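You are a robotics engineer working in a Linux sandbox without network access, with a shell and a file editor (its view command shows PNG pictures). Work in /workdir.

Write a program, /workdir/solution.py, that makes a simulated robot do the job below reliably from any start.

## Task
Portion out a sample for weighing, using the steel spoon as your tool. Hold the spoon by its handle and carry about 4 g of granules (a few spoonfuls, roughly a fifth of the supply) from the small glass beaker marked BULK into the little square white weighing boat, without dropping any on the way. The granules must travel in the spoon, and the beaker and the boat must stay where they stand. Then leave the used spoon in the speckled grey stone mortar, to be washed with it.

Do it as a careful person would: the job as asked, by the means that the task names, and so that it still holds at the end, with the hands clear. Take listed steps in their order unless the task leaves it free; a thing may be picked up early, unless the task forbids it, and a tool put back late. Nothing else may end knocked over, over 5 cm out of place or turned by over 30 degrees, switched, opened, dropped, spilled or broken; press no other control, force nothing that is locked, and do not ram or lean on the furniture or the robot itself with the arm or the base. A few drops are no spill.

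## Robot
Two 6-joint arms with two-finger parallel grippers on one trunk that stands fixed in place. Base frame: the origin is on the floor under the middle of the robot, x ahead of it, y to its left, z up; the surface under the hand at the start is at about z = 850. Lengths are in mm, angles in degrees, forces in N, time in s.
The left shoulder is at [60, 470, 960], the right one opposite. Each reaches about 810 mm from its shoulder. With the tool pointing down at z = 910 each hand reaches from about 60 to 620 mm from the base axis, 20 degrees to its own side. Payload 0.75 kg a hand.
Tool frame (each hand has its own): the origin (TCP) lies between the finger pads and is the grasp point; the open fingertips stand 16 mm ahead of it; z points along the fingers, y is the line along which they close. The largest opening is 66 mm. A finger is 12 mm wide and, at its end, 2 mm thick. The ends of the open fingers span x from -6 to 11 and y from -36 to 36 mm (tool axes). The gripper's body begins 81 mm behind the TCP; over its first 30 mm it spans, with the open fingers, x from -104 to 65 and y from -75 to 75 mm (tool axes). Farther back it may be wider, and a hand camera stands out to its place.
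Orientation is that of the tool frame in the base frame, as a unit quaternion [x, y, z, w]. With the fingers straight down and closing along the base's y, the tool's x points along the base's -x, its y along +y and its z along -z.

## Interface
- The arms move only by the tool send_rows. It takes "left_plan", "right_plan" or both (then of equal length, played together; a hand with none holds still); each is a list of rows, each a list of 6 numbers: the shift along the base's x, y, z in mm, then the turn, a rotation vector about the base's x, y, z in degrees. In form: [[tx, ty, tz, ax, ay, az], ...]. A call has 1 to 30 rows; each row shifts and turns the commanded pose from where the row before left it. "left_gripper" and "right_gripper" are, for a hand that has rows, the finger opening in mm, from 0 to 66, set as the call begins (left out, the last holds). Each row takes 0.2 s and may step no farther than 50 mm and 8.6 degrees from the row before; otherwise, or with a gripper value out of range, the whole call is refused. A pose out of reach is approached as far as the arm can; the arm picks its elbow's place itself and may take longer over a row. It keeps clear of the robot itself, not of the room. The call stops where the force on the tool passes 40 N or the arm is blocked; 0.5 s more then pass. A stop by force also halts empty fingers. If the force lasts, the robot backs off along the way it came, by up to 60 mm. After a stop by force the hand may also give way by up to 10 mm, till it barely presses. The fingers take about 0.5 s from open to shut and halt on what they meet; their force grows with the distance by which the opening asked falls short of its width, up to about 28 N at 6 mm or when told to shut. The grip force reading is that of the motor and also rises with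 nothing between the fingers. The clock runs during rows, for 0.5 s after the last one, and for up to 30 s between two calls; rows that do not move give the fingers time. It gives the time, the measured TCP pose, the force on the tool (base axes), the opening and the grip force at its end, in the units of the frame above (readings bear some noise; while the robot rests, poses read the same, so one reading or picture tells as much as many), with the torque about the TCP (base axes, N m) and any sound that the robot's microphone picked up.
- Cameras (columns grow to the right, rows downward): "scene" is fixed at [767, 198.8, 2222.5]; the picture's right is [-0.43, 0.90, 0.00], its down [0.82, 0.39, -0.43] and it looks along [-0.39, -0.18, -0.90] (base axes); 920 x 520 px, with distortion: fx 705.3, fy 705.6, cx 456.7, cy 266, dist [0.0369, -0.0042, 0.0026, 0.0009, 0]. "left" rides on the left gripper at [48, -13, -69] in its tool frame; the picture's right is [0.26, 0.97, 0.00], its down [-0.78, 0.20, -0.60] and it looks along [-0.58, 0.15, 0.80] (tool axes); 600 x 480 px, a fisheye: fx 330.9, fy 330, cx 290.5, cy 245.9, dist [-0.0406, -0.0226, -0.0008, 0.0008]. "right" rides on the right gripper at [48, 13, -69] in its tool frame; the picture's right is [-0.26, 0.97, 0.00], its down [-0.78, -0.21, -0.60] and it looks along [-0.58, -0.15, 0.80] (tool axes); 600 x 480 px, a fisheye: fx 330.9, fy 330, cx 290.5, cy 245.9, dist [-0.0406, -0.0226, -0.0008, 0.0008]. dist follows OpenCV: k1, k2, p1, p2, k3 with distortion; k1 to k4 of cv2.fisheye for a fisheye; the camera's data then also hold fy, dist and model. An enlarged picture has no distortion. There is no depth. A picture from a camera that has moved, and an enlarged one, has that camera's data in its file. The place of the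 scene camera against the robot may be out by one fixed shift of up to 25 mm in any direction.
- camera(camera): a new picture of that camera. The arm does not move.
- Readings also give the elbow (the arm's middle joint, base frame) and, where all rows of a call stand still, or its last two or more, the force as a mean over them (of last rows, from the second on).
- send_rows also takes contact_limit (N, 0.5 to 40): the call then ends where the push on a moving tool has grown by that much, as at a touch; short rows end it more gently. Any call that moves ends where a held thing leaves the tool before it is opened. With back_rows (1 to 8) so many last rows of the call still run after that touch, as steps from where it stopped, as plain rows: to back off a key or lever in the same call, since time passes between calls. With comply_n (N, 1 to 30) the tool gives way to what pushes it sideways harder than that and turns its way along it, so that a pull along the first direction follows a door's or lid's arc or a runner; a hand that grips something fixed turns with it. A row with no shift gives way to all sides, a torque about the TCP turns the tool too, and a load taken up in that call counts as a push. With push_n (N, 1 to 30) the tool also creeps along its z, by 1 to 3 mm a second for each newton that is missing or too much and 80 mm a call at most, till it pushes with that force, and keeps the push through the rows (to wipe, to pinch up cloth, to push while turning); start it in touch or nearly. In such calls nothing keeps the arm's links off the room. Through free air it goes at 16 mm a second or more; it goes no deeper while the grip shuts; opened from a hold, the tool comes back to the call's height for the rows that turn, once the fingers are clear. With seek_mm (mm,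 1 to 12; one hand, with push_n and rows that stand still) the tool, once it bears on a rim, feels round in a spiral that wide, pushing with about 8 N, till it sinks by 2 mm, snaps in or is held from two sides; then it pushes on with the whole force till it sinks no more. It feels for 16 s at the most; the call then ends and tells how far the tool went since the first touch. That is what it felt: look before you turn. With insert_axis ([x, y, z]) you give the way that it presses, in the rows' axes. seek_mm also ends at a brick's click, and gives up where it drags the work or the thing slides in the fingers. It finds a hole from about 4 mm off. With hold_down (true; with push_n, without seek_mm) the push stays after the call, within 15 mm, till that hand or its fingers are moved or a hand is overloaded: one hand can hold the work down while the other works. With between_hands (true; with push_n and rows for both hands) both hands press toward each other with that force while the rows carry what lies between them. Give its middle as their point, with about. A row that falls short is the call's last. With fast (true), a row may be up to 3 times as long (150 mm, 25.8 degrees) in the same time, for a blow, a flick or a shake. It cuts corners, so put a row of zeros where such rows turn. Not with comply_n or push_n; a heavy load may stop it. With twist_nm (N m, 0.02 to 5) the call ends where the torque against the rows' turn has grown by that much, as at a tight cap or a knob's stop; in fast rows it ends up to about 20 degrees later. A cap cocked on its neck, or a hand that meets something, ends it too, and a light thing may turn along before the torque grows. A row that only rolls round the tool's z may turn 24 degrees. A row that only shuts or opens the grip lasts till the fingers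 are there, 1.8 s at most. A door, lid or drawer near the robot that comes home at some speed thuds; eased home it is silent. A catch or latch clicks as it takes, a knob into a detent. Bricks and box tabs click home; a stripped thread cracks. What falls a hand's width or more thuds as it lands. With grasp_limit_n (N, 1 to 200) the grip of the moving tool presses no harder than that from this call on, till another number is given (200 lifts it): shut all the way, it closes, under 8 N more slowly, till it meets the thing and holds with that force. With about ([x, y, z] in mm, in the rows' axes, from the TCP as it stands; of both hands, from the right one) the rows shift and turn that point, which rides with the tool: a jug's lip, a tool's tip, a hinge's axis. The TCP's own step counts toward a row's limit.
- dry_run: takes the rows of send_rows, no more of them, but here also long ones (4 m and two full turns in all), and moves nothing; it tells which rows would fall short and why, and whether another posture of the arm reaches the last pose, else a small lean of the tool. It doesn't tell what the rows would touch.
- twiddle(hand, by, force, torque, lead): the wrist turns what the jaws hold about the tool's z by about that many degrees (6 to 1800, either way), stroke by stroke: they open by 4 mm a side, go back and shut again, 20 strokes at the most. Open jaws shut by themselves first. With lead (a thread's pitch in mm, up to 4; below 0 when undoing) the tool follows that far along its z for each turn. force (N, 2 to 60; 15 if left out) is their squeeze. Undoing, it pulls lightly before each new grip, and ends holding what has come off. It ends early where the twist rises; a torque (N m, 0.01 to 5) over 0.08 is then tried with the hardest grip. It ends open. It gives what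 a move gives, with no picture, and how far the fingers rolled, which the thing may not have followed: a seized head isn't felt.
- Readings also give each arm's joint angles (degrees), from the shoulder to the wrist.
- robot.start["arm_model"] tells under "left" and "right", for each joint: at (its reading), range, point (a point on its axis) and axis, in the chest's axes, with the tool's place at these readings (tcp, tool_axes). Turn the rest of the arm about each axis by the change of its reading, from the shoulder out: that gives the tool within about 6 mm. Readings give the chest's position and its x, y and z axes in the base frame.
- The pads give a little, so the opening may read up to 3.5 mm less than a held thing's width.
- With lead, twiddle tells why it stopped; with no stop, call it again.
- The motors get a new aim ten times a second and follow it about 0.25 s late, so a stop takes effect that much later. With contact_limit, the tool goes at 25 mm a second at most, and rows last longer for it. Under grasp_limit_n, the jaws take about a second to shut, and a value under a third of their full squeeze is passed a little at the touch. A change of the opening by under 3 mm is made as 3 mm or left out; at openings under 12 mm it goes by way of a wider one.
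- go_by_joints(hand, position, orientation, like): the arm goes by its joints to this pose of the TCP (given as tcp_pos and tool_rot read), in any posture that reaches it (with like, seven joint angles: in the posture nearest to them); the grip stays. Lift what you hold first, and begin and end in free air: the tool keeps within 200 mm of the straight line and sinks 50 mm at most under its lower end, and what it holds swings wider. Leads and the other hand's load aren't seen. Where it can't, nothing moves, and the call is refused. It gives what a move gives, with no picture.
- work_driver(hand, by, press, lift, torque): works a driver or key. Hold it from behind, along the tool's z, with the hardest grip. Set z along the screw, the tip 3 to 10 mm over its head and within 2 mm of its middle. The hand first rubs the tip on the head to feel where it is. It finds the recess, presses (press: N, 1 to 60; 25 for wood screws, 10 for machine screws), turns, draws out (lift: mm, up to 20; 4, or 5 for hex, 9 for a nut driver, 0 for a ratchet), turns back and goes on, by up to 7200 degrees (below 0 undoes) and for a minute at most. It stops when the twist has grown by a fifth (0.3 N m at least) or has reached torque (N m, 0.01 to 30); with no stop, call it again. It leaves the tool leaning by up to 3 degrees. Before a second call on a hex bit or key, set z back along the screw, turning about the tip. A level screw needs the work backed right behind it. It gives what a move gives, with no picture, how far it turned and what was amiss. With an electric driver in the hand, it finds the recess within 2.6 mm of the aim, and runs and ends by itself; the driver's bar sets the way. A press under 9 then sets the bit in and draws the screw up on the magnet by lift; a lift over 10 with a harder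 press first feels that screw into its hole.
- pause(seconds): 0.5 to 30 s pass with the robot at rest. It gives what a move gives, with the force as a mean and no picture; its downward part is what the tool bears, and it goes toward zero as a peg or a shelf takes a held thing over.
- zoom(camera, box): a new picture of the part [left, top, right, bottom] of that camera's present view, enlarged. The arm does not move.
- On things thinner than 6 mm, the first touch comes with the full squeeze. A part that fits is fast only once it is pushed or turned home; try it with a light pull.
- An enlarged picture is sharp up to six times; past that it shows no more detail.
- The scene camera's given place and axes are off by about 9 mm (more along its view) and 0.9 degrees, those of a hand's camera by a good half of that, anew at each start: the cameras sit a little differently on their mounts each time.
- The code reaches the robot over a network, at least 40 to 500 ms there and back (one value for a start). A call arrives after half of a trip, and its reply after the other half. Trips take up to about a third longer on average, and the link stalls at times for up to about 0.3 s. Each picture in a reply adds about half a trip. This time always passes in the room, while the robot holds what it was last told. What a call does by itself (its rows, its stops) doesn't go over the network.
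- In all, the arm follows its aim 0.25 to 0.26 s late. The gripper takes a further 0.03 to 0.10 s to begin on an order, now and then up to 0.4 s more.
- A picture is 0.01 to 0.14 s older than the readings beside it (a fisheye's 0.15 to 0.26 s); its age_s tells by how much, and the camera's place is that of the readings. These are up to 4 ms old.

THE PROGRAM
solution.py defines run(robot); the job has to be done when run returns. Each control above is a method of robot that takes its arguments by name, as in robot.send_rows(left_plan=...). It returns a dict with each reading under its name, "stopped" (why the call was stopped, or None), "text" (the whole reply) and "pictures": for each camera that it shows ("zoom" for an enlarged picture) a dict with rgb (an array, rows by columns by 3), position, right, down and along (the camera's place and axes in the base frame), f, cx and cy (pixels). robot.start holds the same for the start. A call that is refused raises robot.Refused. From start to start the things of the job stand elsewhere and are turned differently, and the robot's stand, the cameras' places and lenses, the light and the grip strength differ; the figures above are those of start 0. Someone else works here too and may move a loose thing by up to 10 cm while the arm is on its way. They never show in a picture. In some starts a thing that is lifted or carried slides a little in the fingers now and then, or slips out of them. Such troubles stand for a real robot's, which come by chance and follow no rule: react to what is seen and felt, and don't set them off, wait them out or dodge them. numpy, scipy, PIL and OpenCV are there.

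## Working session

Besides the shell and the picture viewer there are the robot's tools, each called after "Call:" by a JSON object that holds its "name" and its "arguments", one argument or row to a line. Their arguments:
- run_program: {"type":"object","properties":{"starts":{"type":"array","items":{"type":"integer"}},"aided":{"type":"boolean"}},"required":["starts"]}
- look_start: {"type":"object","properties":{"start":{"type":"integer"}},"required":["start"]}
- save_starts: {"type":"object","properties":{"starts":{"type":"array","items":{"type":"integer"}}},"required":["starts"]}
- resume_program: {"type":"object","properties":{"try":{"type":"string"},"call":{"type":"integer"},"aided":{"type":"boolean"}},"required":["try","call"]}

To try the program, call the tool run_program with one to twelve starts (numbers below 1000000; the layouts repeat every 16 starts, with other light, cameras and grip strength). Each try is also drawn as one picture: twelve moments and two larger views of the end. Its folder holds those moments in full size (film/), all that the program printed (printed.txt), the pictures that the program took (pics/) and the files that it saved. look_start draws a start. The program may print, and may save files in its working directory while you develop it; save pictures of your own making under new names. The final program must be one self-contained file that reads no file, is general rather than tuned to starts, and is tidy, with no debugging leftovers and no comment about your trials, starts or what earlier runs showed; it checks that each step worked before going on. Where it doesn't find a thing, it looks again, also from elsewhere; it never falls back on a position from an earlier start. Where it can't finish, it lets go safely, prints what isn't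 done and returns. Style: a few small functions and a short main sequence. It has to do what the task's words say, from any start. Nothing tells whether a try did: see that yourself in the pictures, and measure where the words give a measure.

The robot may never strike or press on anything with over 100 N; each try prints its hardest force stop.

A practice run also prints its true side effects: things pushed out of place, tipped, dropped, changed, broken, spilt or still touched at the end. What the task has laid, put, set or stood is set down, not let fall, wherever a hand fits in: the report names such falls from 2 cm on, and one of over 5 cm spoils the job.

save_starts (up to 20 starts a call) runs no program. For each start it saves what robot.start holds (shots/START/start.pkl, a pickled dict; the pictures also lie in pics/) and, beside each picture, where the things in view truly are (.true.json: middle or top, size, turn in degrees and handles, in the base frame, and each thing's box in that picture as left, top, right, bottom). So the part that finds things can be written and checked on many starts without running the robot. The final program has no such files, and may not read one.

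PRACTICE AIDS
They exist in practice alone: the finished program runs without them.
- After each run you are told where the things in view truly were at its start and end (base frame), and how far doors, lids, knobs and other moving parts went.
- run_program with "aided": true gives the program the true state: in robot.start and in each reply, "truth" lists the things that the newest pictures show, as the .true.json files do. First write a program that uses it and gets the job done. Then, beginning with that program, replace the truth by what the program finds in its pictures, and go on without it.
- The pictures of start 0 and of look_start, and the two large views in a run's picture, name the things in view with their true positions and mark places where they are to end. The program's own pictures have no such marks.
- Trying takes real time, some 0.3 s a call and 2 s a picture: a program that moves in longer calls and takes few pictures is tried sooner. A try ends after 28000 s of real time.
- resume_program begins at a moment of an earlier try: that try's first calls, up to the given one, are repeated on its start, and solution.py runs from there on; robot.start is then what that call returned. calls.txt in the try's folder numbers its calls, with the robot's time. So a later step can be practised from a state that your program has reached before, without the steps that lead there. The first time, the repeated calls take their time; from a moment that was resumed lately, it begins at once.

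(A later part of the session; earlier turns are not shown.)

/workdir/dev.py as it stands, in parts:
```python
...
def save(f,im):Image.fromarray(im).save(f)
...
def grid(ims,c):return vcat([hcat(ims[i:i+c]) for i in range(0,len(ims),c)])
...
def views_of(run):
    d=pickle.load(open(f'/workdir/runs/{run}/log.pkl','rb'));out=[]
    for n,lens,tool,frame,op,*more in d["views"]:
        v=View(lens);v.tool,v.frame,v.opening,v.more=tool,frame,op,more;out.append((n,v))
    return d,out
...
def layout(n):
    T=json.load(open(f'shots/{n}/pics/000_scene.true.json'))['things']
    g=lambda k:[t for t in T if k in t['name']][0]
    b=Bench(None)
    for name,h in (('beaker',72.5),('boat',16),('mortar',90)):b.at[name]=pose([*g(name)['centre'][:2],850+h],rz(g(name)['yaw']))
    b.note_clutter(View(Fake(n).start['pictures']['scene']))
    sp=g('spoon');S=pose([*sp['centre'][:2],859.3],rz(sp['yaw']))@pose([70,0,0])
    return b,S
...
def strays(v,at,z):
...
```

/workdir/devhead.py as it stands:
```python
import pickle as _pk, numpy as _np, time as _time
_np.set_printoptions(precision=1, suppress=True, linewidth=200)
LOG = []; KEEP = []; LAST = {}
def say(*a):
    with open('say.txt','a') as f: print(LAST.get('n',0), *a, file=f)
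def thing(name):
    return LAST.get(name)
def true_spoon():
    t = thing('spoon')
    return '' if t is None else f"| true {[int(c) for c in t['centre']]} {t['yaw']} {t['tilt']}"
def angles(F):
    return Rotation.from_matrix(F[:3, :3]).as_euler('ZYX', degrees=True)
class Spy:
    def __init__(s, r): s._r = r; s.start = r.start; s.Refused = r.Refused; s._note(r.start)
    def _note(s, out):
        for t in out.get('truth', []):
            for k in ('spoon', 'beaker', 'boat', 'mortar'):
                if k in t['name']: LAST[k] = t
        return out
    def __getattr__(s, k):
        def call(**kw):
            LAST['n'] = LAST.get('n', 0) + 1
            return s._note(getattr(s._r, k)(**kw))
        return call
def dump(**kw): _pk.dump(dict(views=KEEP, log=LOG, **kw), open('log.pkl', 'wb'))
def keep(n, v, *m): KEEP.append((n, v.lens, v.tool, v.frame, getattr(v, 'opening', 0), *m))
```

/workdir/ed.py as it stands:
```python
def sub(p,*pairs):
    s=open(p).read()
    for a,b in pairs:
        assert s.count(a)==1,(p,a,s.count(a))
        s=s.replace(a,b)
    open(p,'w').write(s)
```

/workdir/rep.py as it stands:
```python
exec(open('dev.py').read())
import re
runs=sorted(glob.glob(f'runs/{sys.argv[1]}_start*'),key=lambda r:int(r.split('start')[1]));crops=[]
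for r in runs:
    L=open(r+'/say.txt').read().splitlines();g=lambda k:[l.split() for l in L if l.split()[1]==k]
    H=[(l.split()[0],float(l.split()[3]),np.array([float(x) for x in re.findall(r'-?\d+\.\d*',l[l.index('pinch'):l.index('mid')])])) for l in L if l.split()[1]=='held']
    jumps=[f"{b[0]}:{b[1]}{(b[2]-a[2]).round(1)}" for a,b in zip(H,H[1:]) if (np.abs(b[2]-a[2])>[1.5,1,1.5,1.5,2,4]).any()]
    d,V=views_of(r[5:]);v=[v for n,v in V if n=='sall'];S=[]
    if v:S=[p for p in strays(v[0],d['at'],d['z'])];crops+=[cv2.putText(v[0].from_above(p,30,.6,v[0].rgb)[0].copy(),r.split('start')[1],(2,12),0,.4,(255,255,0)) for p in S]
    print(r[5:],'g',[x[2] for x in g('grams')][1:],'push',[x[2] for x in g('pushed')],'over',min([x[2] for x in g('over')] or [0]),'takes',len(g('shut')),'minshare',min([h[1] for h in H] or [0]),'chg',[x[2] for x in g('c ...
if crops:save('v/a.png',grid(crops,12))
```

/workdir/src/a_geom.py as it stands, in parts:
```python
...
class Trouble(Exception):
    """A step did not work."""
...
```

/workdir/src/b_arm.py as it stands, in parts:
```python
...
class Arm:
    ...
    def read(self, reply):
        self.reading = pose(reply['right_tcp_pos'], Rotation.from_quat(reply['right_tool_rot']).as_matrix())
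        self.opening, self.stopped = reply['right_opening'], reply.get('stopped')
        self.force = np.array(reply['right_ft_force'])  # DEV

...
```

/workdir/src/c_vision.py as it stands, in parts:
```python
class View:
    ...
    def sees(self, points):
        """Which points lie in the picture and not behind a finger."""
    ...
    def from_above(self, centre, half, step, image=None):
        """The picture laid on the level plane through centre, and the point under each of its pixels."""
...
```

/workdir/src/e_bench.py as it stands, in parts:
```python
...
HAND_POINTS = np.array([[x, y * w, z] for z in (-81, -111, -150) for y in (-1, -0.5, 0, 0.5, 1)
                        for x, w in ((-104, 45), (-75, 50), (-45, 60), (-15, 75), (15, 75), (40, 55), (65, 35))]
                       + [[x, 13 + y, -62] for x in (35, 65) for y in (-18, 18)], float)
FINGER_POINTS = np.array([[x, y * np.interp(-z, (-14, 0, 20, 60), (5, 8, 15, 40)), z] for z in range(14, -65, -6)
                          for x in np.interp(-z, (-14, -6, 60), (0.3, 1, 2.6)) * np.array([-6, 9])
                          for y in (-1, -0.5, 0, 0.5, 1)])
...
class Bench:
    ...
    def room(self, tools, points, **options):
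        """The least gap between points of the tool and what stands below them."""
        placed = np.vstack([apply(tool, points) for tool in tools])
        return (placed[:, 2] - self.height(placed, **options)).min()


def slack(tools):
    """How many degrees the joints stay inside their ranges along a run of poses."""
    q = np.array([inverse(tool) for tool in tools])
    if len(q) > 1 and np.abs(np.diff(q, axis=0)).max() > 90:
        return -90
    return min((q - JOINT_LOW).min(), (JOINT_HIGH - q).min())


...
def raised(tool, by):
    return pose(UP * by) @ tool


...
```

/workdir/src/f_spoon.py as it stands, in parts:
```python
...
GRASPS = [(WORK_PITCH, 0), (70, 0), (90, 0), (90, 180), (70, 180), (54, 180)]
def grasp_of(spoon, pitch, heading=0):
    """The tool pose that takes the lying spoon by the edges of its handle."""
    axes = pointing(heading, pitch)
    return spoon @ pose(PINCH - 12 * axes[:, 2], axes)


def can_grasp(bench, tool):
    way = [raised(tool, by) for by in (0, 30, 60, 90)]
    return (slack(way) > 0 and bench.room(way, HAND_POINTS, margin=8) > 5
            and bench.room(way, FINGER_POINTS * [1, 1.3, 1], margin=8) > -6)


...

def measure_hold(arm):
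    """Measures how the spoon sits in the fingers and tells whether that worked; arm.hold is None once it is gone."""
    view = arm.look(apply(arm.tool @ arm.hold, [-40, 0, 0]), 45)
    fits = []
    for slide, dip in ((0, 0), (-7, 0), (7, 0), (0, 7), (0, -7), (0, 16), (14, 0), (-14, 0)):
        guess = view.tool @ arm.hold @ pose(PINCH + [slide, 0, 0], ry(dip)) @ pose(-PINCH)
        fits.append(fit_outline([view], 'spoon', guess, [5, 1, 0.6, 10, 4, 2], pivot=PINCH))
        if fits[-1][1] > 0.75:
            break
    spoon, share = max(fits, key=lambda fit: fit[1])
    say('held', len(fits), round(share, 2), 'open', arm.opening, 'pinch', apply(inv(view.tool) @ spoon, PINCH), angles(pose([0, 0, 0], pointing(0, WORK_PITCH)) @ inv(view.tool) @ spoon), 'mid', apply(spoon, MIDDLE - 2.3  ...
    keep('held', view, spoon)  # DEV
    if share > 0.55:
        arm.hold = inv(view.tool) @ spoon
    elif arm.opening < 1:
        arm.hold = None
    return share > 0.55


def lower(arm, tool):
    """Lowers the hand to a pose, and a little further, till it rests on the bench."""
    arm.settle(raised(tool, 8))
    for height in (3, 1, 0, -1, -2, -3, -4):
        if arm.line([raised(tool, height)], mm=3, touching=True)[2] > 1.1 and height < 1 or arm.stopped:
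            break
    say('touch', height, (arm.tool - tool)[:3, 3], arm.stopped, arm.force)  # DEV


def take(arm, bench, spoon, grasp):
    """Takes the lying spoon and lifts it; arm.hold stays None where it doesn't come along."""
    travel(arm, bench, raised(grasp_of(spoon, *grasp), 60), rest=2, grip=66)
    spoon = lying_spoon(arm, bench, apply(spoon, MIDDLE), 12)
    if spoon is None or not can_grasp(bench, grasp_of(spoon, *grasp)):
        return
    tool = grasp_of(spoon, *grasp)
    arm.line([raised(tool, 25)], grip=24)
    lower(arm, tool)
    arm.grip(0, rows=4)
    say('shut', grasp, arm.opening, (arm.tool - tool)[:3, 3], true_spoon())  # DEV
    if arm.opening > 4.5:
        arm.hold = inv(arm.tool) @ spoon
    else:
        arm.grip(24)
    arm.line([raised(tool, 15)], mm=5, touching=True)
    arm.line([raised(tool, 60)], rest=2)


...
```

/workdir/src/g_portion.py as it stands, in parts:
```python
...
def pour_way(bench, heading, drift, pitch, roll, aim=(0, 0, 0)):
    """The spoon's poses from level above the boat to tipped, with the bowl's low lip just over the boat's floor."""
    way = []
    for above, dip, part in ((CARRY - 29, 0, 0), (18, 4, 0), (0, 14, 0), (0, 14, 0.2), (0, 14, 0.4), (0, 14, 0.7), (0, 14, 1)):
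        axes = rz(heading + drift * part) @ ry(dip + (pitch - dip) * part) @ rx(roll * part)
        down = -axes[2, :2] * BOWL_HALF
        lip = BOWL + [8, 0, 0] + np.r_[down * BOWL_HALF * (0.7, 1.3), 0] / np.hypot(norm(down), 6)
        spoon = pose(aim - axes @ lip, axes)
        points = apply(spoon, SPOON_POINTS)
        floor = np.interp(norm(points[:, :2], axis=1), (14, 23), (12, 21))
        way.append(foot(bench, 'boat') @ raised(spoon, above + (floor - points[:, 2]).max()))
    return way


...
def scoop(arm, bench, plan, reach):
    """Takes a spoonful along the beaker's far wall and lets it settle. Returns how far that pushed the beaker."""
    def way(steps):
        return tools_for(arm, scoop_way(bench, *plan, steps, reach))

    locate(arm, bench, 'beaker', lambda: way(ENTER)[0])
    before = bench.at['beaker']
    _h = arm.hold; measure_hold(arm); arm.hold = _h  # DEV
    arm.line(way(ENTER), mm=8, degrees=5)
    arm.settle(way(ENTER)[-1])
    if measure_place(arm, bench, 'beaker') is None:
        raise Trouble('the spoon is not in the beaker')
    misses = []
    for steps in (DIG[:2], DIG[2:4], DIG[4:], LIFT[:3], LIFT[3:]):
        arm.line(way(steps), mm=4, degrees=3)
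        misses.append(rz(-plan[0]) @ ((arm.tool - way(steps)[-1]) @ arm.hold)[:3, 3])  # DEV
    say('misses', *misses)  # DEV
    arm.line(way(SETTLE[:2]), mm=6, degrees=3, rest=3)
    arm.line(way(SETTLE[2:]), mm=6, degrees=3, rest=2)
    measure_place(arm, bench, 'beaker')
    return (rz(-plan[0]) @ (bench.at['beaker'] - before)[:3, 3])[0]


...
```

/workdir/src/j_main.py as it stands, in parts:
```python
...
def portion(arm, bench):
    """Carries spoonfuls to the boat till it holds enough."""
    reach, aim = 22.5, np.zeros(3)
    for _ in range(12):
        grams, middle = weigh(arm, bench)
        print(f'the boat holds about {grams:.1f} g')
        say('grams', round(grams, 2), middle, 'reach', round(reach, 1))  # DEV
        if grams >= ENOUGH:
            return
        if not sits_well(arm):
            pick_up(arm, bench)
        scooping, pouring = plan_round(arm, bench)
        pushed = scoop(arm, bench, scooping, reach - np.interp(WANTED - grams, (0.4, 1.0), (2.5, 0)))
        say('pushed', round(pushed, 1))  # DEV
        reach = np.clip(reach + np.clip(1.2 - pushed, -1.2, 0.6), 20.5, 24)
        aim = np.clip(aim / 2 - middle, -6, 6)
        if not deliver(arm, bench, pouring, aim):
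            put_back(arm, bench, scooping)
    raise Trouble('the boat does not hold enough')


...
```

Call:
{"name": "run_program", "arguments": {
  "starts": [100,101,102,103,104,105,106,107]
}}

```text
start 100: the program ran to its end; ended at 453 s after 219 calls; force stops 0; side effects: none; picture: runs/028_start100/film.png
truly, at the start (base frame, mm): sampling spoon middle [353.0, -270.0, 857.0], turned -111.0 degrees; beaker middle [398.0, -120.0, 886.0], turned 49.0 degrees; weighing boat middle [431.0, 67.0, 858.0], turned 102.0 degrees; mortar middle [353.0, 249.0, 895.0], turned 60.0 degrees; granulate jar cap middle [548.0, -350.0, 927.0], turned -96.0 degrees; granulate jar middle [548.0, -350.0, 891.0], turned -96.0 degrees
truly, at the end (base frame, mm): sampling spoon middle [343.0, 213.0, 927.0], turned 57.0 degrees; beaker middle [394.0, -117.0, 886.0], turned 49.0 degrees; weighing boat middle [431.0, 67.0, 858.0], turned 102.0 degrees; mortar middle [353.0, 249.0, 895.0], turned 60.0 degrees; marker pen middle [418.0, -770.0, 859.0], turned -60.0 degrees; release card middle [518.0, -570.0, 851.0], turned -86.0 degrees; bench towel middle [371.0, 848.0, 851.0], its own corners [[250.0, 999.0, 852.0], [259.0, 701.0, 852.0], [482.0, 702.0, 851.0], [474.0, 998.0, 851.0]], 100% lying open; granulate jar cap middle [548.0, -350.0, 927.0], turned -96.0 degrees; granulate jar middle [548.0, -350.0, 891.0], turned -96.0 degrees
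truly, parts that move: prep bench fourth drawer slides from 0 (shut) to 380 (open) mm: 0 at the start, 0 to 0 on the way, 0 at the end
the boat holds about 0.0 g
the boat holds about 1.5 g
the boat holds about 2.4 g
the boat holds about 3.0 g
the boat holds about 3.9 g

start 101: the program ran to its end; ended at 435 s after 186 calls; force stops 0; side effects: none; picture: runs/028_start101/film.png
truly, at the start (base frame, mm): sampling spoon middle [394.0, -388.0, 857.0], turned -53.0 degrees; beaker middle [455.0, -244.0, 886.0], turned -120.0 degrees; weighing boat middle [342.0, -161.0, 858.0], turned -73.0 degrees; mortar middle [428.0, 158.0, 895.0], turned 131.0 degrees; bench towel middle [371.0, 698.0, 851.0], its own corners [[250.0, 849.0, 852.0], [258.0, 551.0, 852.0], [482.0, 552.0, 851.0], [473.0, 849.0, 851.0]], 100% lying open; blister pouch middle [578.0, 520.0, 854.0], turned -96.0 degrees; granulate jar cap middle [548.0, -500.0, 927.0], turned -96.0 degrees; blister pouch middle [578.0, 630.0, 854.0], turned -91.0 degrees
truly, at the end (base frame, mm): sampling spoon middle [436.0, 119.0, 929.0], turned 99.0 degrees; beaker middle [454.0, -242.0, 886.0], turned -119.0 degrees; weighing boat middle [342.0, -162.0, 858.0], turned -73.0 degrees; mortar middle [428.0, 158.0, 895.0], turned 131.0 degrees; bench towel middle [371.0, 698.0, 851.0], its own corners [[250.0, 849.0, 852.0], [258.0, 551.0, 852.0], [482.0, 552.0, 851.0], [473.0, 849.0, 851.0]], 100% lying open; granulate jar cap middle [548.0, -500.0, 927.0], turned -96.0 degrees; granulate jar middle [548.0, -500.0, 891.0], turned -96.0 degrees; blister pouch middle [578.0, 520.0, 854.0], turned -96.0 degrees; blister pouch middle [578.0, 630.0, 854.0], turned -91.0 degrees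; release card middle [518.0, -720.0, 851.0], turned -86.0 degrees; blister pouch middle [578.0, 740.0, 854.0], turned -86.0 degrees
truly, parts that move: prep bench fourth drawer slides from 0 (shut) to 380 (open) mm: 0 at the start, 0 to 0 on the way, 0 at the end; prep bench third top drawer slides from 0 (shut) to 380 (open) mm: 0 at the start, 0 to 0 on the way, 0 at the end; prep bench fifth drawer slides from 0 (shut) to 380 (open) mm: 0 at the start, 0 to 0 on the way, 0 at the end
the boat holds about 0.0 g
the boat holds about 0.9 g
the boat holds about 2.2 g
the boat holds about 3.1 g
the boat holds about 4.0 g

start 102: the program ran to its end; ended at 366 s after 160 calls; force stops 0; side effects: none; picture: runs/028_start102/film.png
truly, at the start (base frame, mm): sampling spoon middle [323.0, -188.0, 857.0], turned -88.0 degrees; beaker middle [430.0, -141.0, 886.0], turned -179.0 degrees; weighing boat middle [341.0, -57.0, 858.0], turned 114.0 degrees; mortar middle [375.0, 126.0, 895.0], turned 1.0 degrees; granulate jar cap middle [548.0, -450.0, 927.0], turned -96.0 degrees; granulate jar middle [548.0, -450.0, 891.0], turned -96.0 degrees
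truly, at the end (base frame, mm): sampling spoon middle [396.0, 110.0, 922.0], turned 121.0 degrees; beaker middle [430.0, -132.0, 886.0], turned -177.0 degrees; weighing boat middle [341.0, -57.0, 858.0], turned 114.0 degrees; mortar middle [375.0, 126.0, 895.0], turned 1.0 degrees; bench towel middle [371.0, 748.0, 851.0], its own corners [[250.0, 899.0, 852.0], [258.0, 601.0, 852.0], [482.0, 602.0, 851.0], [473.0, 899.0, 851.0]], 100% lying open; granulate jar cap middle [548.0, -450.0, 927.0], turned -96.0 degrees; blister pouch middle [578.0, 570.0, 854.0], turned -96.0 degrees; granulate jar middle [548.0, -450.0, 891.0], turned -96.0 degrees; release card middle [518.0, -670.0, 851.0], turned -86.0 degrees; marker pen middle [418.0, -870.0, 859.0], turned -60.0 degrees
the boat holds about 0.0 g
the boat holds about 1.7 g
the boat holds about 3.0 g
the boat holds about 4.0 g

start 103: the program ran to its end; ended at 469 s after 217 calls; force stops 0; side effects: none; picture: runs/028_start103/film.png
truly, at the start (base frame, mm): sampling spoon middle [278.0, -333.0, 857.0], turned -6.0 degrees; beaker middle [393.0, -137.0, 886.0], turned -102.0 degrees; weighing boat middle [242.0, -46.0, 858.0], turned -128.0 degrees; mortar middle [261.0, 124.0, 895.0], turned 8.0 degrees; granulate jar cap middle [498.0, -400.0, 927.0], turned -96.0 degrees; granulate jar middle [498.0, -400.0, 891.0], turned -96.0 degrees
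truly, at the end (base frame, mm): sampling spoon middle [251.0, 149.0, 922.0], turned -64.0 degrees; beaker middle [391.0, -136.0, 886.0], turned -102.0 degrees; weighing boat middle [242.0, -46.0, 858.0], turned -128.0 degrees; mortar middle [261.0, 124.0, 895.0], turned 8.0 degrees; granulate jar cap middle [498.0, -400.0, 927.0], turned -96.0 degrees; release card middle [468.0, -620.0, 851.0], turned -86.0 degrees; blister pouch middle [529.0, 620.0, 854.0], turned -96.0 degrees; bench towel middle [321.0, 798.0, 851.0], its own corners [[200.0, 949.0, 852.0], [209.0, 651.0, 852.0], [432.0, 652.0, 851.0], [424.0, 948.0, 851.0]], 100% lying open; granulate jar middle [498.0, -400.0, 891.0], turned -96.0 degrees; blister pouch middle [529.0, 730.0, 854.0], turned -91.0 degrees; rubber stamp middle [618.0, -570.0, 889.0], turned -90.0 degrees; blister pouch middle [529.0, 840.0, 854.0], turned -86.0 degrees
truly, parts that move: prep bench fourth drawer slides from 0 (shut) to 380 (open) mm: 0 at the start, 0 to 0 on the way, 0 at the end; prep bench third top drawer slides from 0 (shut) to 380 (open) mm: 0 at the start, 0 to 0 on the way, 0 at the end; prep bench fifth drawer slides from 0 (shut) to 380 (open) mm: 0 at the start, 0 to 0 on the way, 0 at the end
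the boat holds about 0.0 g
the boat holds about 1.4 g
the boat holds about 2.2 g
the boat holds about 3.2 g
the boat holds about 3.9 g

start 104: the program ran to its end; ended at 383 s after 192 calls; force stops 0; side effects: none; picture: runs/028_start104/film.png
truly, at the start (base frame, mm): sampling spoon middle [341.0, -200.0, 857.0], turned 107.0 degrees; beaker middle [447.0, -77.0, 886.0], turned -154.0 degrees; weighing boat middle [321.0, 52.0, 858.0], turned -70.0 degrees; mortar middle [323.0, 266.0, 895.0], turned 101.0 degrees
truly, at the end (base frame, mm): sampling spoon middle [308.0, 257.0, 919.0], turned 18.0 degrees; beaker middle [443.0, -74.0, 886.0], turned -155.0 degrees; weighing boat middle [321.0, 52.0, 858.0], turned -70.0 degrees; mortar middle [323.0, 266.0, 895.0], turned 101.0 degrees; bench towel middle [371.0, 798.0, 851.0], its own corners [[250.0, 949.0, 852.0], [258.0, 651.0, 852.0], [482.0, 652.0, 851.0], [473.0, 949.0, 851.0]], 100% lying open; blister pouch middle [578.0, 620.0, 854.0], turned -96.0 degrees; granulate jar cap middle [548.0, -400.0, 927.0], turned -96.0 degrees; release card middle [518.0, -620.0, 851.0], turned -86.0 degrees; granulate jar middle [548.0, -400.0, 891.0], turned -96.0 degrees; blister pouch middle [578.0, 730.0, 854.0], turned -91.0 degrees
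the boat holds about 0.0 g
the boat holds about 1.4 g
the boat holds about 2.4 g
the boat holds about 3.3 g
the boat holds about 4.2 g

start 105: the program ran to its end; ended at 775 s after 358 calls; force stops 0; side effects: none; picture: runs/028_start105/film.png
truly, at the start (base frame, mm): sampling spoon middle [476.0, -339.0, 857.0], turned 146.0 degrees; beaker middle [440.0, -68.0, 886.0], turned -62.0 degrees; weighing boat middle [284.0, -41.0, 858.0], turned 152.0 degrees; mortar middle [325.0, 215.0, 895.0], turned -122.0 degrees; granulate jar cap middle [548.0, -450.0, 927.0], turned -96.0 degrees; granulate jar middle [548.0, -450.0, 891.0], turned -96.0 degrees
truly, at the end (base frame, mm): sampling spoon middle [340.0, 176.0, 930.0], turned 106.0 degrees; beaker middle [436.0, -69.0, 886.0], turned -68.0 degrees; weighing boat middle [284.0, -41.0, 858.0], turned 152.0 degrees; mortar middle [325.0, 215.0, 895.0], turned -122.0 degrees; bench towel middle [371.0, 748.0, 851.0], its own corners [[250.0, 899.0, 852.0], [258.0, 601.0, 852.0], [482.0, 602.0, 851.0], [473.0, 899.0, 851.0]], 100% lying open; granulate jar cap middle [548.0, -450.0, 927.0], turned -96.0 degrees; blister pouch middle [578.0, 570.0, 854.0], turned -96.0 degrees; blister pouch middle [578.0, 680.0, 854.0], turned -91.0 degrees; granulate jar middle [548.0, -450.0, 891.0], turned -96.0 degrees; release card middle [518.0, -670.0, 851.0], turned -86.0 degrees; blister pouch middle [578.0, 790.0, 854.0], turned -86.0 degrees
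truly, parts that move: prep bench fourth drawer slides from 0 (shut) to 380 (open) mm: 0 at the start, 0 to 0 on the way, 0 at the end; prep bench third top drawer slides from 0 (shut) to 380 (open) mm: 0 at the start, 0 to 0 on the way, 0 at the end
the boat holds about 0.0 g
the boat holds about 1.5 g
the boat holds about 2.3 g
the boat holds about 3.0 g
the boat holds about 3.6 g
the boat holds about 3.7 g
the boat holds about 3.7 g
the boat holds about 3.8 g
the boat holds about 4.0 g

start 106: the program ran to its end; ended at 501 s after 259 calls; force stops 0; side effects: none; picture: runs/028_start106/film.png
truly, at the start (base frame, mm): sampling spoon middle [373.0, -271.0, 857.0], turned 117.0 degrees; beaker middle [320.0, -94.0, 886.0], turned 47.0 degrees; weighing boat middle [420.0, -50.0, 858.0], turned -59.0 degrees; mortar middle [440.0, 225.0, 895.0], turned -55.0 degrees; granulate jar cap middle [548.0, -450.0, 927.0], turned -96.0 degrees; granulate jar middle [548.0, -450.0, 891.0], turned -96.0 degrees
truly, at the end (base frame, mm): sampling spoon middle [400.0, 216.0, 930.0], turned 22.0 degrees; beaker middle [319.0, -95.0, 886.0], turned 47.0 degrees; weighing boat middle [421.0, -51.0, 858.0], turned -58.0 degrees; mortar middle [440.0, 225.0, 895.0], turned -54.0 degrees; bench towel middle [371.0, 748.0, 851.0], its own corners [[250.0, 899.0, 852.0], [258.0, 601.0, 852.0], [482.0, 602.0, 851.0], [473.0, 899.0, 851.0]], 100% lying open; granulate jar cap middle [548.0, -450.0, 927.0], turned -96.0 degrees; blister pouch middle [578.0, 570.0, 854.0], turned -96.0 degrees; granulate jar middle [548.0, -450.0, 891.0], turned -96.0 degrees; blister pouch middle [578.0, 680.0, 854.0], turned -91.0 degrees; release card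 middle [518.0, -670.0, 851.0], turned -86.0 degrees; blister pouch middle [578.0, 790.0, 854.0], turned -86.0 degrees
truly, parts that move: prep bench fourth drawer slides from 0 (shut) to 380 (open) mm: 0 at the start, 0 to 0 on the way, 0 at the end; prep bench third top drawer slides from 0 (shut) to 380 (open) mm: 0 at the start, 0 to 0 on the way, 0 at the end
the boat holds about 0.0 g
the boat holds about 1.1 g
the boat holds about 2.2 g
the boat holds about 3.0 g
the boat holds about 3.4 g
the boat holds about 3.8 g
the boat holds about 4.1 g

start 107: the program ran to its end; ended at 1238 s after 569 calls; force stops 0; side effects: none; picture: runs/028_start107/film.png
truly, at the start (base frame, mm): sampling spoon middle [365.0, -379.0, 857.0], turned -18.0 degrees; beaker middle [358.0, -254.0, 886.0], turned 171.0 degrees; weighing boat middle [333.0, -99.0, 858.0], turned -135.0 degrees; mortar middle [464.0, 145.0, 895.0], turned -178.0 degrees; granulate jar cap middle [598.0, -500.0, 927.0], turned -96.0 degrees; blister pouch middle [629.0, 520.0, 854.0], turned -96.0 degrees; bench towel middle [421.0, 698.0, 851.0], its own corners [[300.0, 849.0, 852.0], [309.0, 551.0, 852.0], [532.0, 552.0, 851.0], [524.0, 848.0, 851.0]], 100% lying open; granulate jar middle [598.0, -500.0, 891.0], turned -96.0 degrees; blister pouch middle [629.0, 630.0, 854.0], turned -91.0 degrees
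truly, at the end (base frame, mm): sampling spoon middle [475.0, 104.0, 930.0], turned 100.0 degrees; beaker middle [358.0, -257.0, 886.0], turned 175.0 degrees; weighing boat middle [333.0, -99.0, 858.0], turned -135.0 degrees; mortar middle [464.0, 145.0, 895.0], turned -178.0 degrees; bench towel middle [421.0, 698.0, 851.0], its own corners [[300.0, 849.0, 852.0], [309.0, 551.0, 852.0], [532.0, 552.0, 851.0], [524.0, 848.0, 851.0]], 100% lying open; blister pouch middle [629.0, 520.0, 854.0], turned -96.0 degrees; blister pouch middle [629.0, 630.0, 854.0], turned -91.0 degrees
truly, parts that move: prep bench fourth drawer slides from 0 (shut) to 380 (open) mm: 0 at the start, 0 to 0 on the way, 0 at the end; prep bench third top drawer slides from 0 (shut) to 380 (open) mm: 0 at the start, 0 to 0 on the way, 0 at the end
the boat holds about 0.0 g
portion: the spoon could not be picked up
the boat holds about 0.0 g
portion: the spoon could not be picked up
the boat holds about 0.0 g
portion: the spoon could not be picked up
the boat holds about 0.0 g
the boat holds about 1.2 g
the boat holds about 2.1 g
the boat holds about 2.8 g
the boat holds about 3.6 g
the boat holds about 3.7 g
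the boat holds about 4.0 g
```

```bash
cd /workdir; python rep.py 028 | cut -c1-420; head -50 runs/028_start107/say.txt | cut -c1-190; grep -E "grams|pushed|misses|plan" runs/028_start105/say.txt | cut -c1-130
```

```text
028_start100 g ['1.46', '2.43', '3.04', '3.93'] push ['1.7', '0.9', '1.6', '1.8'] over 108.0 takes 2 minshare 0.64 chg ['1038'] stops 0 strays 1
028_start101 g ['0.94', '2.19', '3.14', '3.98'] push ['0.0', '-0.3', '1.1', '1.0'] over 107.0 takes 1 minshare 0.67 chg ['1234'] stops 0 strays 1
028_start102 g ['1.67', '3.03', '3.98'] push ['3.5', '2.4', '1.8'] over 107.0 takes 1 minshare 0.61 chg ['1311'] stops 0 strays 3 73:0.81[-1.   0.  -1.5 -0.3 -0.5  4.1]
028_start103 g ['1.37', '2.23', '3.16', '3.91'] push ['1.5', '-0.0', '0.2', '1.1'] over 107.0 takes 2 minshare 0.58 chg ['962'] stops 0 strays 2
028_start104 g ['1.45', '2.36', '3.32', '4.21'] push ['2.9', '0.7', '1.9', '-0.8'] over 108.0 takes 1 minshare 0.68 chg ['1189'] stops 0 strays 0
028_start105 g ['1.53', '2.26', '3.02', '3.6', '3.67', '3.75', '3.78', '3.99'] push ['0.8', '2.4', '0.4', '1.5', '-1.5', '-0.0', '-0.2', '0.0'] over 108.0 takes 2 minshare 0.67 chg ['1042'] stops 0 strays 2
028_start106 g ['1.08', '2.16', '2.96', '3.42', '3.79', '4.06'] push ['-0.3', '0.2', '0.2', '1.8', '-0.4', '-1.2'] over 107.0 takes 1 minshare 0.64 chg ['1318'] stops 0 strays 3
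028_start107 g ['0.0', '0.0', '0.0', '1.2', '2.06', '2.81', '3.63', '3.74', '4.02'] push ['-0.9', '1.3', '0.3', '0.3', '-2.1', '-1.5'] over 108.0 takes 1 minshare 0.66 chg ['992'] stops 0 strays 0
22 calibration 18 [ 0.  -0.1  0.3 -0.7 -0.9  0.7] [  7.2   1.6 -10.3] [ 360.3 -257.6  921.4] [ 335.4 -102.2  864.9] 0.5
25 boat [-0.7 -0.6 -1.1] 0.95 None
27 boat [ 1.4  1.2 -0.1] 0.96 None
29 boat [ 0.2 -0.2 -0.1] 0.99 None
29 grams 0.0 [0. 0. 0.] reach 22.5
34 lying [ 368.5 -382.7  858.3] [-17.9   0.   -2.3] 0.95 
37 lying [ 367.8 -382.8  858.3] [-17.8  -0.   -1.5] 0.93 
43 lying [ 368.4 -382.9  858.3] [-17.9   0.   -2. ] 0.94 
46 lying [ 368.  -382.8  858.3] [-17.8  -0.   -1.7] 0.92 
52 lying [ 368.3 -382.9  858.3] [-17.9   0.   -2.1] 0.94 
55 lying [ 368.  -382.9  858.3] [-17.8  -0.   -2. ] 0.93 
61 lying [ 368.6 -382.9  858.3] [-17.9   0.   -2.1] 0.95 
64 lying [ 368.3 -383.   858.3] [-17.9  -0.   -2.1] 0.93 
70 lying [ 368.3 -383.   858.3] [-17.9   0.   -2.3] 0.94 
73 lying [ 368.  -382.8  858.3] [-17.8  -0.   -2. ] 0.94 
79 lying [ 368.3 -382.7  858.3] [-17.9   0.   -2.1] 0.95 
82 lying [ 368.1 -382.9  858.3] [-17.8  -0.   -1.9] 0.93 
88 lying [ 368.6 -383.   858.3] [-17.9   0.   -2.2] 0.95 
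91 lying [ 368.2 -382.8  858.3] [-17.8  -0.   -2.1] 0.93 
97 lying [ 368.6 -383.   858.3] [-17.9   0.   -2.2] 0.94 
100 lying [ 367.9 -382.9  858.3] [-17.8  -0.   -2. ] 0.94 
106 lying [ 368.5 -382.8  858.3] [-17.9   0.   -2. ] 0.94 
109 lying [ 367.8 -382.8  858.3] [-17.8  -0.   -2.1] 0.94 
115 lying [ 368.6 -382.9  858.3] [-17.9   0.   -2.1] 0.94 
118 lying [ 367.8 -382.8  858.3] [-17.8  -0.   -2. ] 0.95 
121 boat [-1.2  0.4 -0.1] 1.0 None
123 boat [ 1.3 -0.9  0.1] 1.0 None
125 boat [-0.8 -0.4  0.1] 0.96 None
125 grams 0.0 [0. 0. 0.] reach 22.5
131 lying [ 368.3 -382.8  858.3] [-17.9   0.   -2.2] 0.95 
134 lying [ 367.8 -382.9  858.3] [-17.8  -0.   -1.8] 0.94 
140 lying [ 368.5 -383.   858.3] [-17.9   0.   -2.5] 0.95 
143 lying [ 368.1 -382.9  858.3] [-17.8  -0.   -2.2] 0.95 
149 lying [ 368.5 -382.7  858.3] [-17.9   0.   -2.2] 0.95 
152 lying [ 367.8 -382.9  858.3] [-17.9  -0.   -2.2] 0.94 
158 lying [ 368.3 -382.9  858.3] [-17.9   0.   -2.1] 0.94 
161 lying [ 367.9 -382.7  858.3] [-17.8  -0.   -1.8] 0.94 
167 lying [ 368.4 -383.1  858.3] [-17.9   0.   -2.2] 0.95 
170 lying [ 368.  -382.8  858.3] [-17.8  -0.   -2.2] 0.94 
176 lying [ 368.3 -382.8  858.3] [-17.9   0.   -2. ] 0.94 
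179 lying [ 367.7 -382.9  858.3] [-17.8  -0.   -1.9] 0.93 
185 lying [ 368.3 -383.2  858.3] [-18.    0.   -2.2] 0.92 
188 lying [ 367.8 -382.8  858.3] [-17.8  -0.   -2. ] 0.94 
194 lying [ 368.2 -383.1  858.3] [-17.9   0.1  -2.3] 0.94 
197 lying [ 368.  -382.9  858.3] [-17.8  -0.   -2.1] 0.94 
203 lying [ 368.5 -383.   858.3] [-17.9   0.   -2.2] 0.94 
206 lying [ 367.8 -382.8  858.3] [-17.8  -0.   -2. ] 0.93 
212 lying [ 368.6 -382.8  858.3] [-17.9   0.   -2. ] 0.95 
215 lying [ 368.1 -382.8  858.3] [-17.8  -0.   -1.9] 0.94 
218 boat [-0.5  1.5 -0.2] 0.97 None
29 grams 0.0 [0. 0. 0.] reach 22.5
82 plan (150, -40) (110, 0, 80, -90) [ 2.8 16.5 16.9] 14 59
96 misses [ 0.2  0.4 -0.6] [-2.1  1.  -2.6] [-0.2  0.5 -0.9] [-0.3 -1.1  1.8] [-0.1 -1.2  2.1]
99 pushed 0.8
114 grams 1.53 [-6.9  1.5  0. ] reach 22.9
115 plan (150, -40) (110, 0, 80, -90) [ 7.3 16.4 16.9] 16 66
129 misses [ 1.7 -0.7 -0.7] [-0.1 -0.  -1.5] [1.8 0.  0.2] [-0.1  0.6 -0.1] [-1.3 -0.2 -0. ]
132 pushed 2.4
147 grams 2.26 [-4.2 -0.3  0. ] reach 21.7
148 plan (150, -40) (110, 0, 80, -90) [10.3 16.3 17. ] 18 66
160 misses [-0.2  0.8 -0.4] [ 1.3  0.3 -0.6] [ 0.5  0.7 -1.5] [0.  0.3 0.3] [-0.4 -0.1 -2.4]
163 pushed 0.4
178 grams 3.02 [-2.8 -0.6  0. ] reach 22.3
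179 plan (150, -40) (110, 0, 80, -90) [11.7 16.3 17. ] 17 65
193 misses [ 0.1 -0.2  0.4] [ 0.4 -1.  -0.4] [-0.4  0.4 -2.1] [-0.5  0.5 -0.8] [-0.2  0.3 -1.4]
196 pushed 1.5
211 grams 3.6 [-1.4 -0.8  0. ] reach 22.0
212 plan (150, -40) (110, 0, 80, -90) [12.8 16.2 17. ] 13 64
223 misses [-0.8 -1.5  1.9] [ 3.  -1.2  1.8] [ 2.1  0.1 -2.6] [-0.3 -0.1 -1.8] [-1.3 -1.  -1.6]
226 pushed -1.5
241 grams 3.67 [-1.2 -0.7  0. ] reach 22.6
242 plan (140, -20) (120, -30, 80, -90) [14.5 14.4 16.7] 12 60
256 misses [-0.1 -0.4  2.8] [-0.5 -1.3  1.8] [ 0.4  0.6 -1.1] [ 0.2  1.4 -2.3] [ 0.6 -0.4 -1.5]
259 pushed -0.0
274 grams 3.75 [-1.2 -0.6  0. ] reach 23.2
275 plan (140, -20) (120, -30, 80, -90) [14.5 14.4 16.7] 13 59
289 misses [ 0.6  1.  -0.9] [ 0.7 -0.8  2.6] [-0.4  0.1  0.1] [ 0.2  0.4 -0.2] [0.2 2.3 0.5]
292 pushed -0.2
307 grams 3.78 [-1.2 -0.5  0. ] reach 23.8
308 plan (140, -20) (120, -30, 80, -90) [14.5 14.4 16.7] 13 57
322 misses [ 1.  -0.4  1.1] [-2.2  3.4  0.8] [-1.2 -0.1  1.5] [-0.7 -0.6 -2.5] [-0.   0.5 -1.9]
325 pushed 0.0
340 grams 3.99 [-1.  -0.1  0. ] reach 24.0
```

View /workdir/v/a.png

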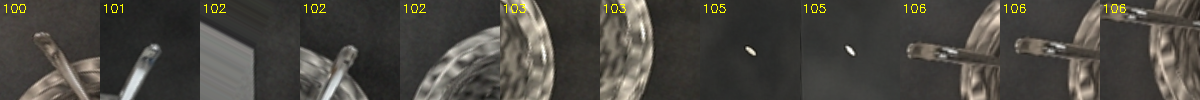

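```bash
cd /workdir; python -c "
exec(open('dev.py').read())
d,V=views_of('028_start105');v=[v for n,v in V if n=='sall'][0];S=strays(v,d['at'],d['z']);print(S,d['at']['beaker'][:3,3],d['at']['boat'][:3,3])
ims=[]
for p in S:
  for i,(n,w) in enumerate(V):
    if n in('beaker','boat','held') and w.sees(p[None])[0]:
      im=w.from_above(p,14,.5)[0];b=im.max()>np.median(im)*1.5+30
      ims.append(cv2.putText(w.from_above(p,18,.5,w.rgb)[0].copy(),f'{i}{n[:3]}',(1,10),0,.35,(255,255,0)))
save('v/a.png',grid(ims,18));print(' '.join(f'{i}{n[:3]}' for i,(n,w) in enumerate(V) if n!='count'))
"
```

```text
[array([ 499.57, -259.3 ,  852.02]), array([ 282.37, -242.5 ,  852.02])] [439.13 -72.77 923.76] [286.82 -43.82 866.14]
3lyi 4lyi 5lyi 6hel 7bea 8hel 9bea 10bea 11hel 12boa 16hel 17bea 18hel 19bea 20bea 21hel 22boa 26hel 27bea 28hel 29bea 30bea 31hel 32boa 36hel 37bea 38hel 39bea 40bea 41hel 42boa 46hel 47bea 48hel 49bea 50bea 51hel 52boa 56hel 57bea 58hel 59bea 60bea 61hel 62boa 66hel 67bea 68hel 69bea 70bea 71hel 72boa 76hel 77bea 78hel 79bea 80bea 81hel 82boa 86hel 87mor 88m1 89sal
```

View /workdir/v/a.png

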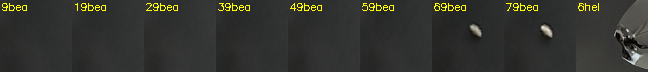

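```bash
cd /workdir; python - <<'E'
from ed import sub
sub('src/f_spoon.py',('''def can_grasp(bench, tool):
    way = [raised(tool, by) for by in (0, 30, 60, 90)]
    return (slack(way) > 0 and bench.room(way, HAND_POINTS, margin=8) > 5
            and bench.room(way, FINGER_POINTS * [1, 1.3, 1], margin=8) > -6)
''','''def can_grasp(bench, tool, spare=2):
    way = [raised(tool, by) for by in (0, 30, 60, 90)]
    return (slack(way) > spare - 2 and bench.room(way, HAND_POINTS, margin=6 + 2 * spare) > 3 + spare
            and bench.room(way, FINGER_POINTS * [1, 1.3, 1], margin=6 + 2 * spare) > -8 + spare)
'''),
("not can_grasp(bench, grasp_of(spoon, *grasp)):\n        return","not can_grasp(bench, grasp_of(spoon, *grasp), spare=0):\n        return"))
sub('src/g_portion.py',("    _h = arm.hold; measure_hold(arm); arm.hold = _h  # DEV\n","    check_hold(arm)\n"),
("""    measure_hold(arm)
    if arm.hold is None:
        raise Trouble('the spoon has left the fingers')
""","    check_hold(arm)\n"),
("raised(spoon, above + (floor","raised(spoon, above + aim[2] + (floor"))
sub('src/f_spoon.py',("def lower(",'''def check_hold(arm):
    measure_hold(arm)
    if arm.hold is None:
        raise Trouble('the spoon has left the fingers')


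def lower('''))
sub('src/j_main.py',("(0.4, 1.0), (2.5, 0)","(0.35, 0.8), (1.4, 0)"),("aim = np.clip(aim / 2 - middle, -6, 6)","aim = np.r_[np.clip(aim / 2 - middle, -6, 6)[:2], grams / 2]"),("20.5, 24)","21, 24)"))
s=open('rep.py').read()
s=s.replace("S=[p for p in strays(v[0],d['at'],d['z'])]","S=[p for p in strays(v[0],d['at'],d['z']) if v[0].from_above(p,22,1)[0].astype(float).std()<.3*np.median(v[0].from_above(p,22,1)[0])+8 and (v[0].from_above(p,22,1)[0]>np.median(v[0].from_above(p,22,1)[0])*1.5+15).sum()<70]")
open('rep.py','w').write(s)
E
python rep.py 028 | grep -o "strays.*"; cat > t9.py <<'E'
exec(open('dev.py').read())
for n in range(16):
    b,S=layout(n)
    print(n,[''.join(str(int(can_grasp(b,grasp_of(S,*g),sp))) for g in GRASPS) for sp in (0,2)],end='; ')
E
python t9.py; python build.py dev
```

```text
strays 0
strays 0
strays 0 73:0.81[-1.   0.  -1.5 -0.3 -0.5  4.1]
strays 0
strays 0
strays 2
strays 0
strays 0
0 ['111100', '111100']; 1 ['111111', '111111']; 2 ['111111', '111111']; 3 ['111111', '011110']; 4 ['001111', '001111']; 5 ['111110', '111110']; 6 ['111111', '011111']; 7 ['011111', '011111']; 8 ['111111', '111111']; 9 ['001111', '001111']; 10 ['111111', '111110']; 11 ['011111', '011111']; 12 ['111100', '111100']; 13 ['011111', '011111']; 14 ['001111', '001111']; 15 ['001111', '001111']; 
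```

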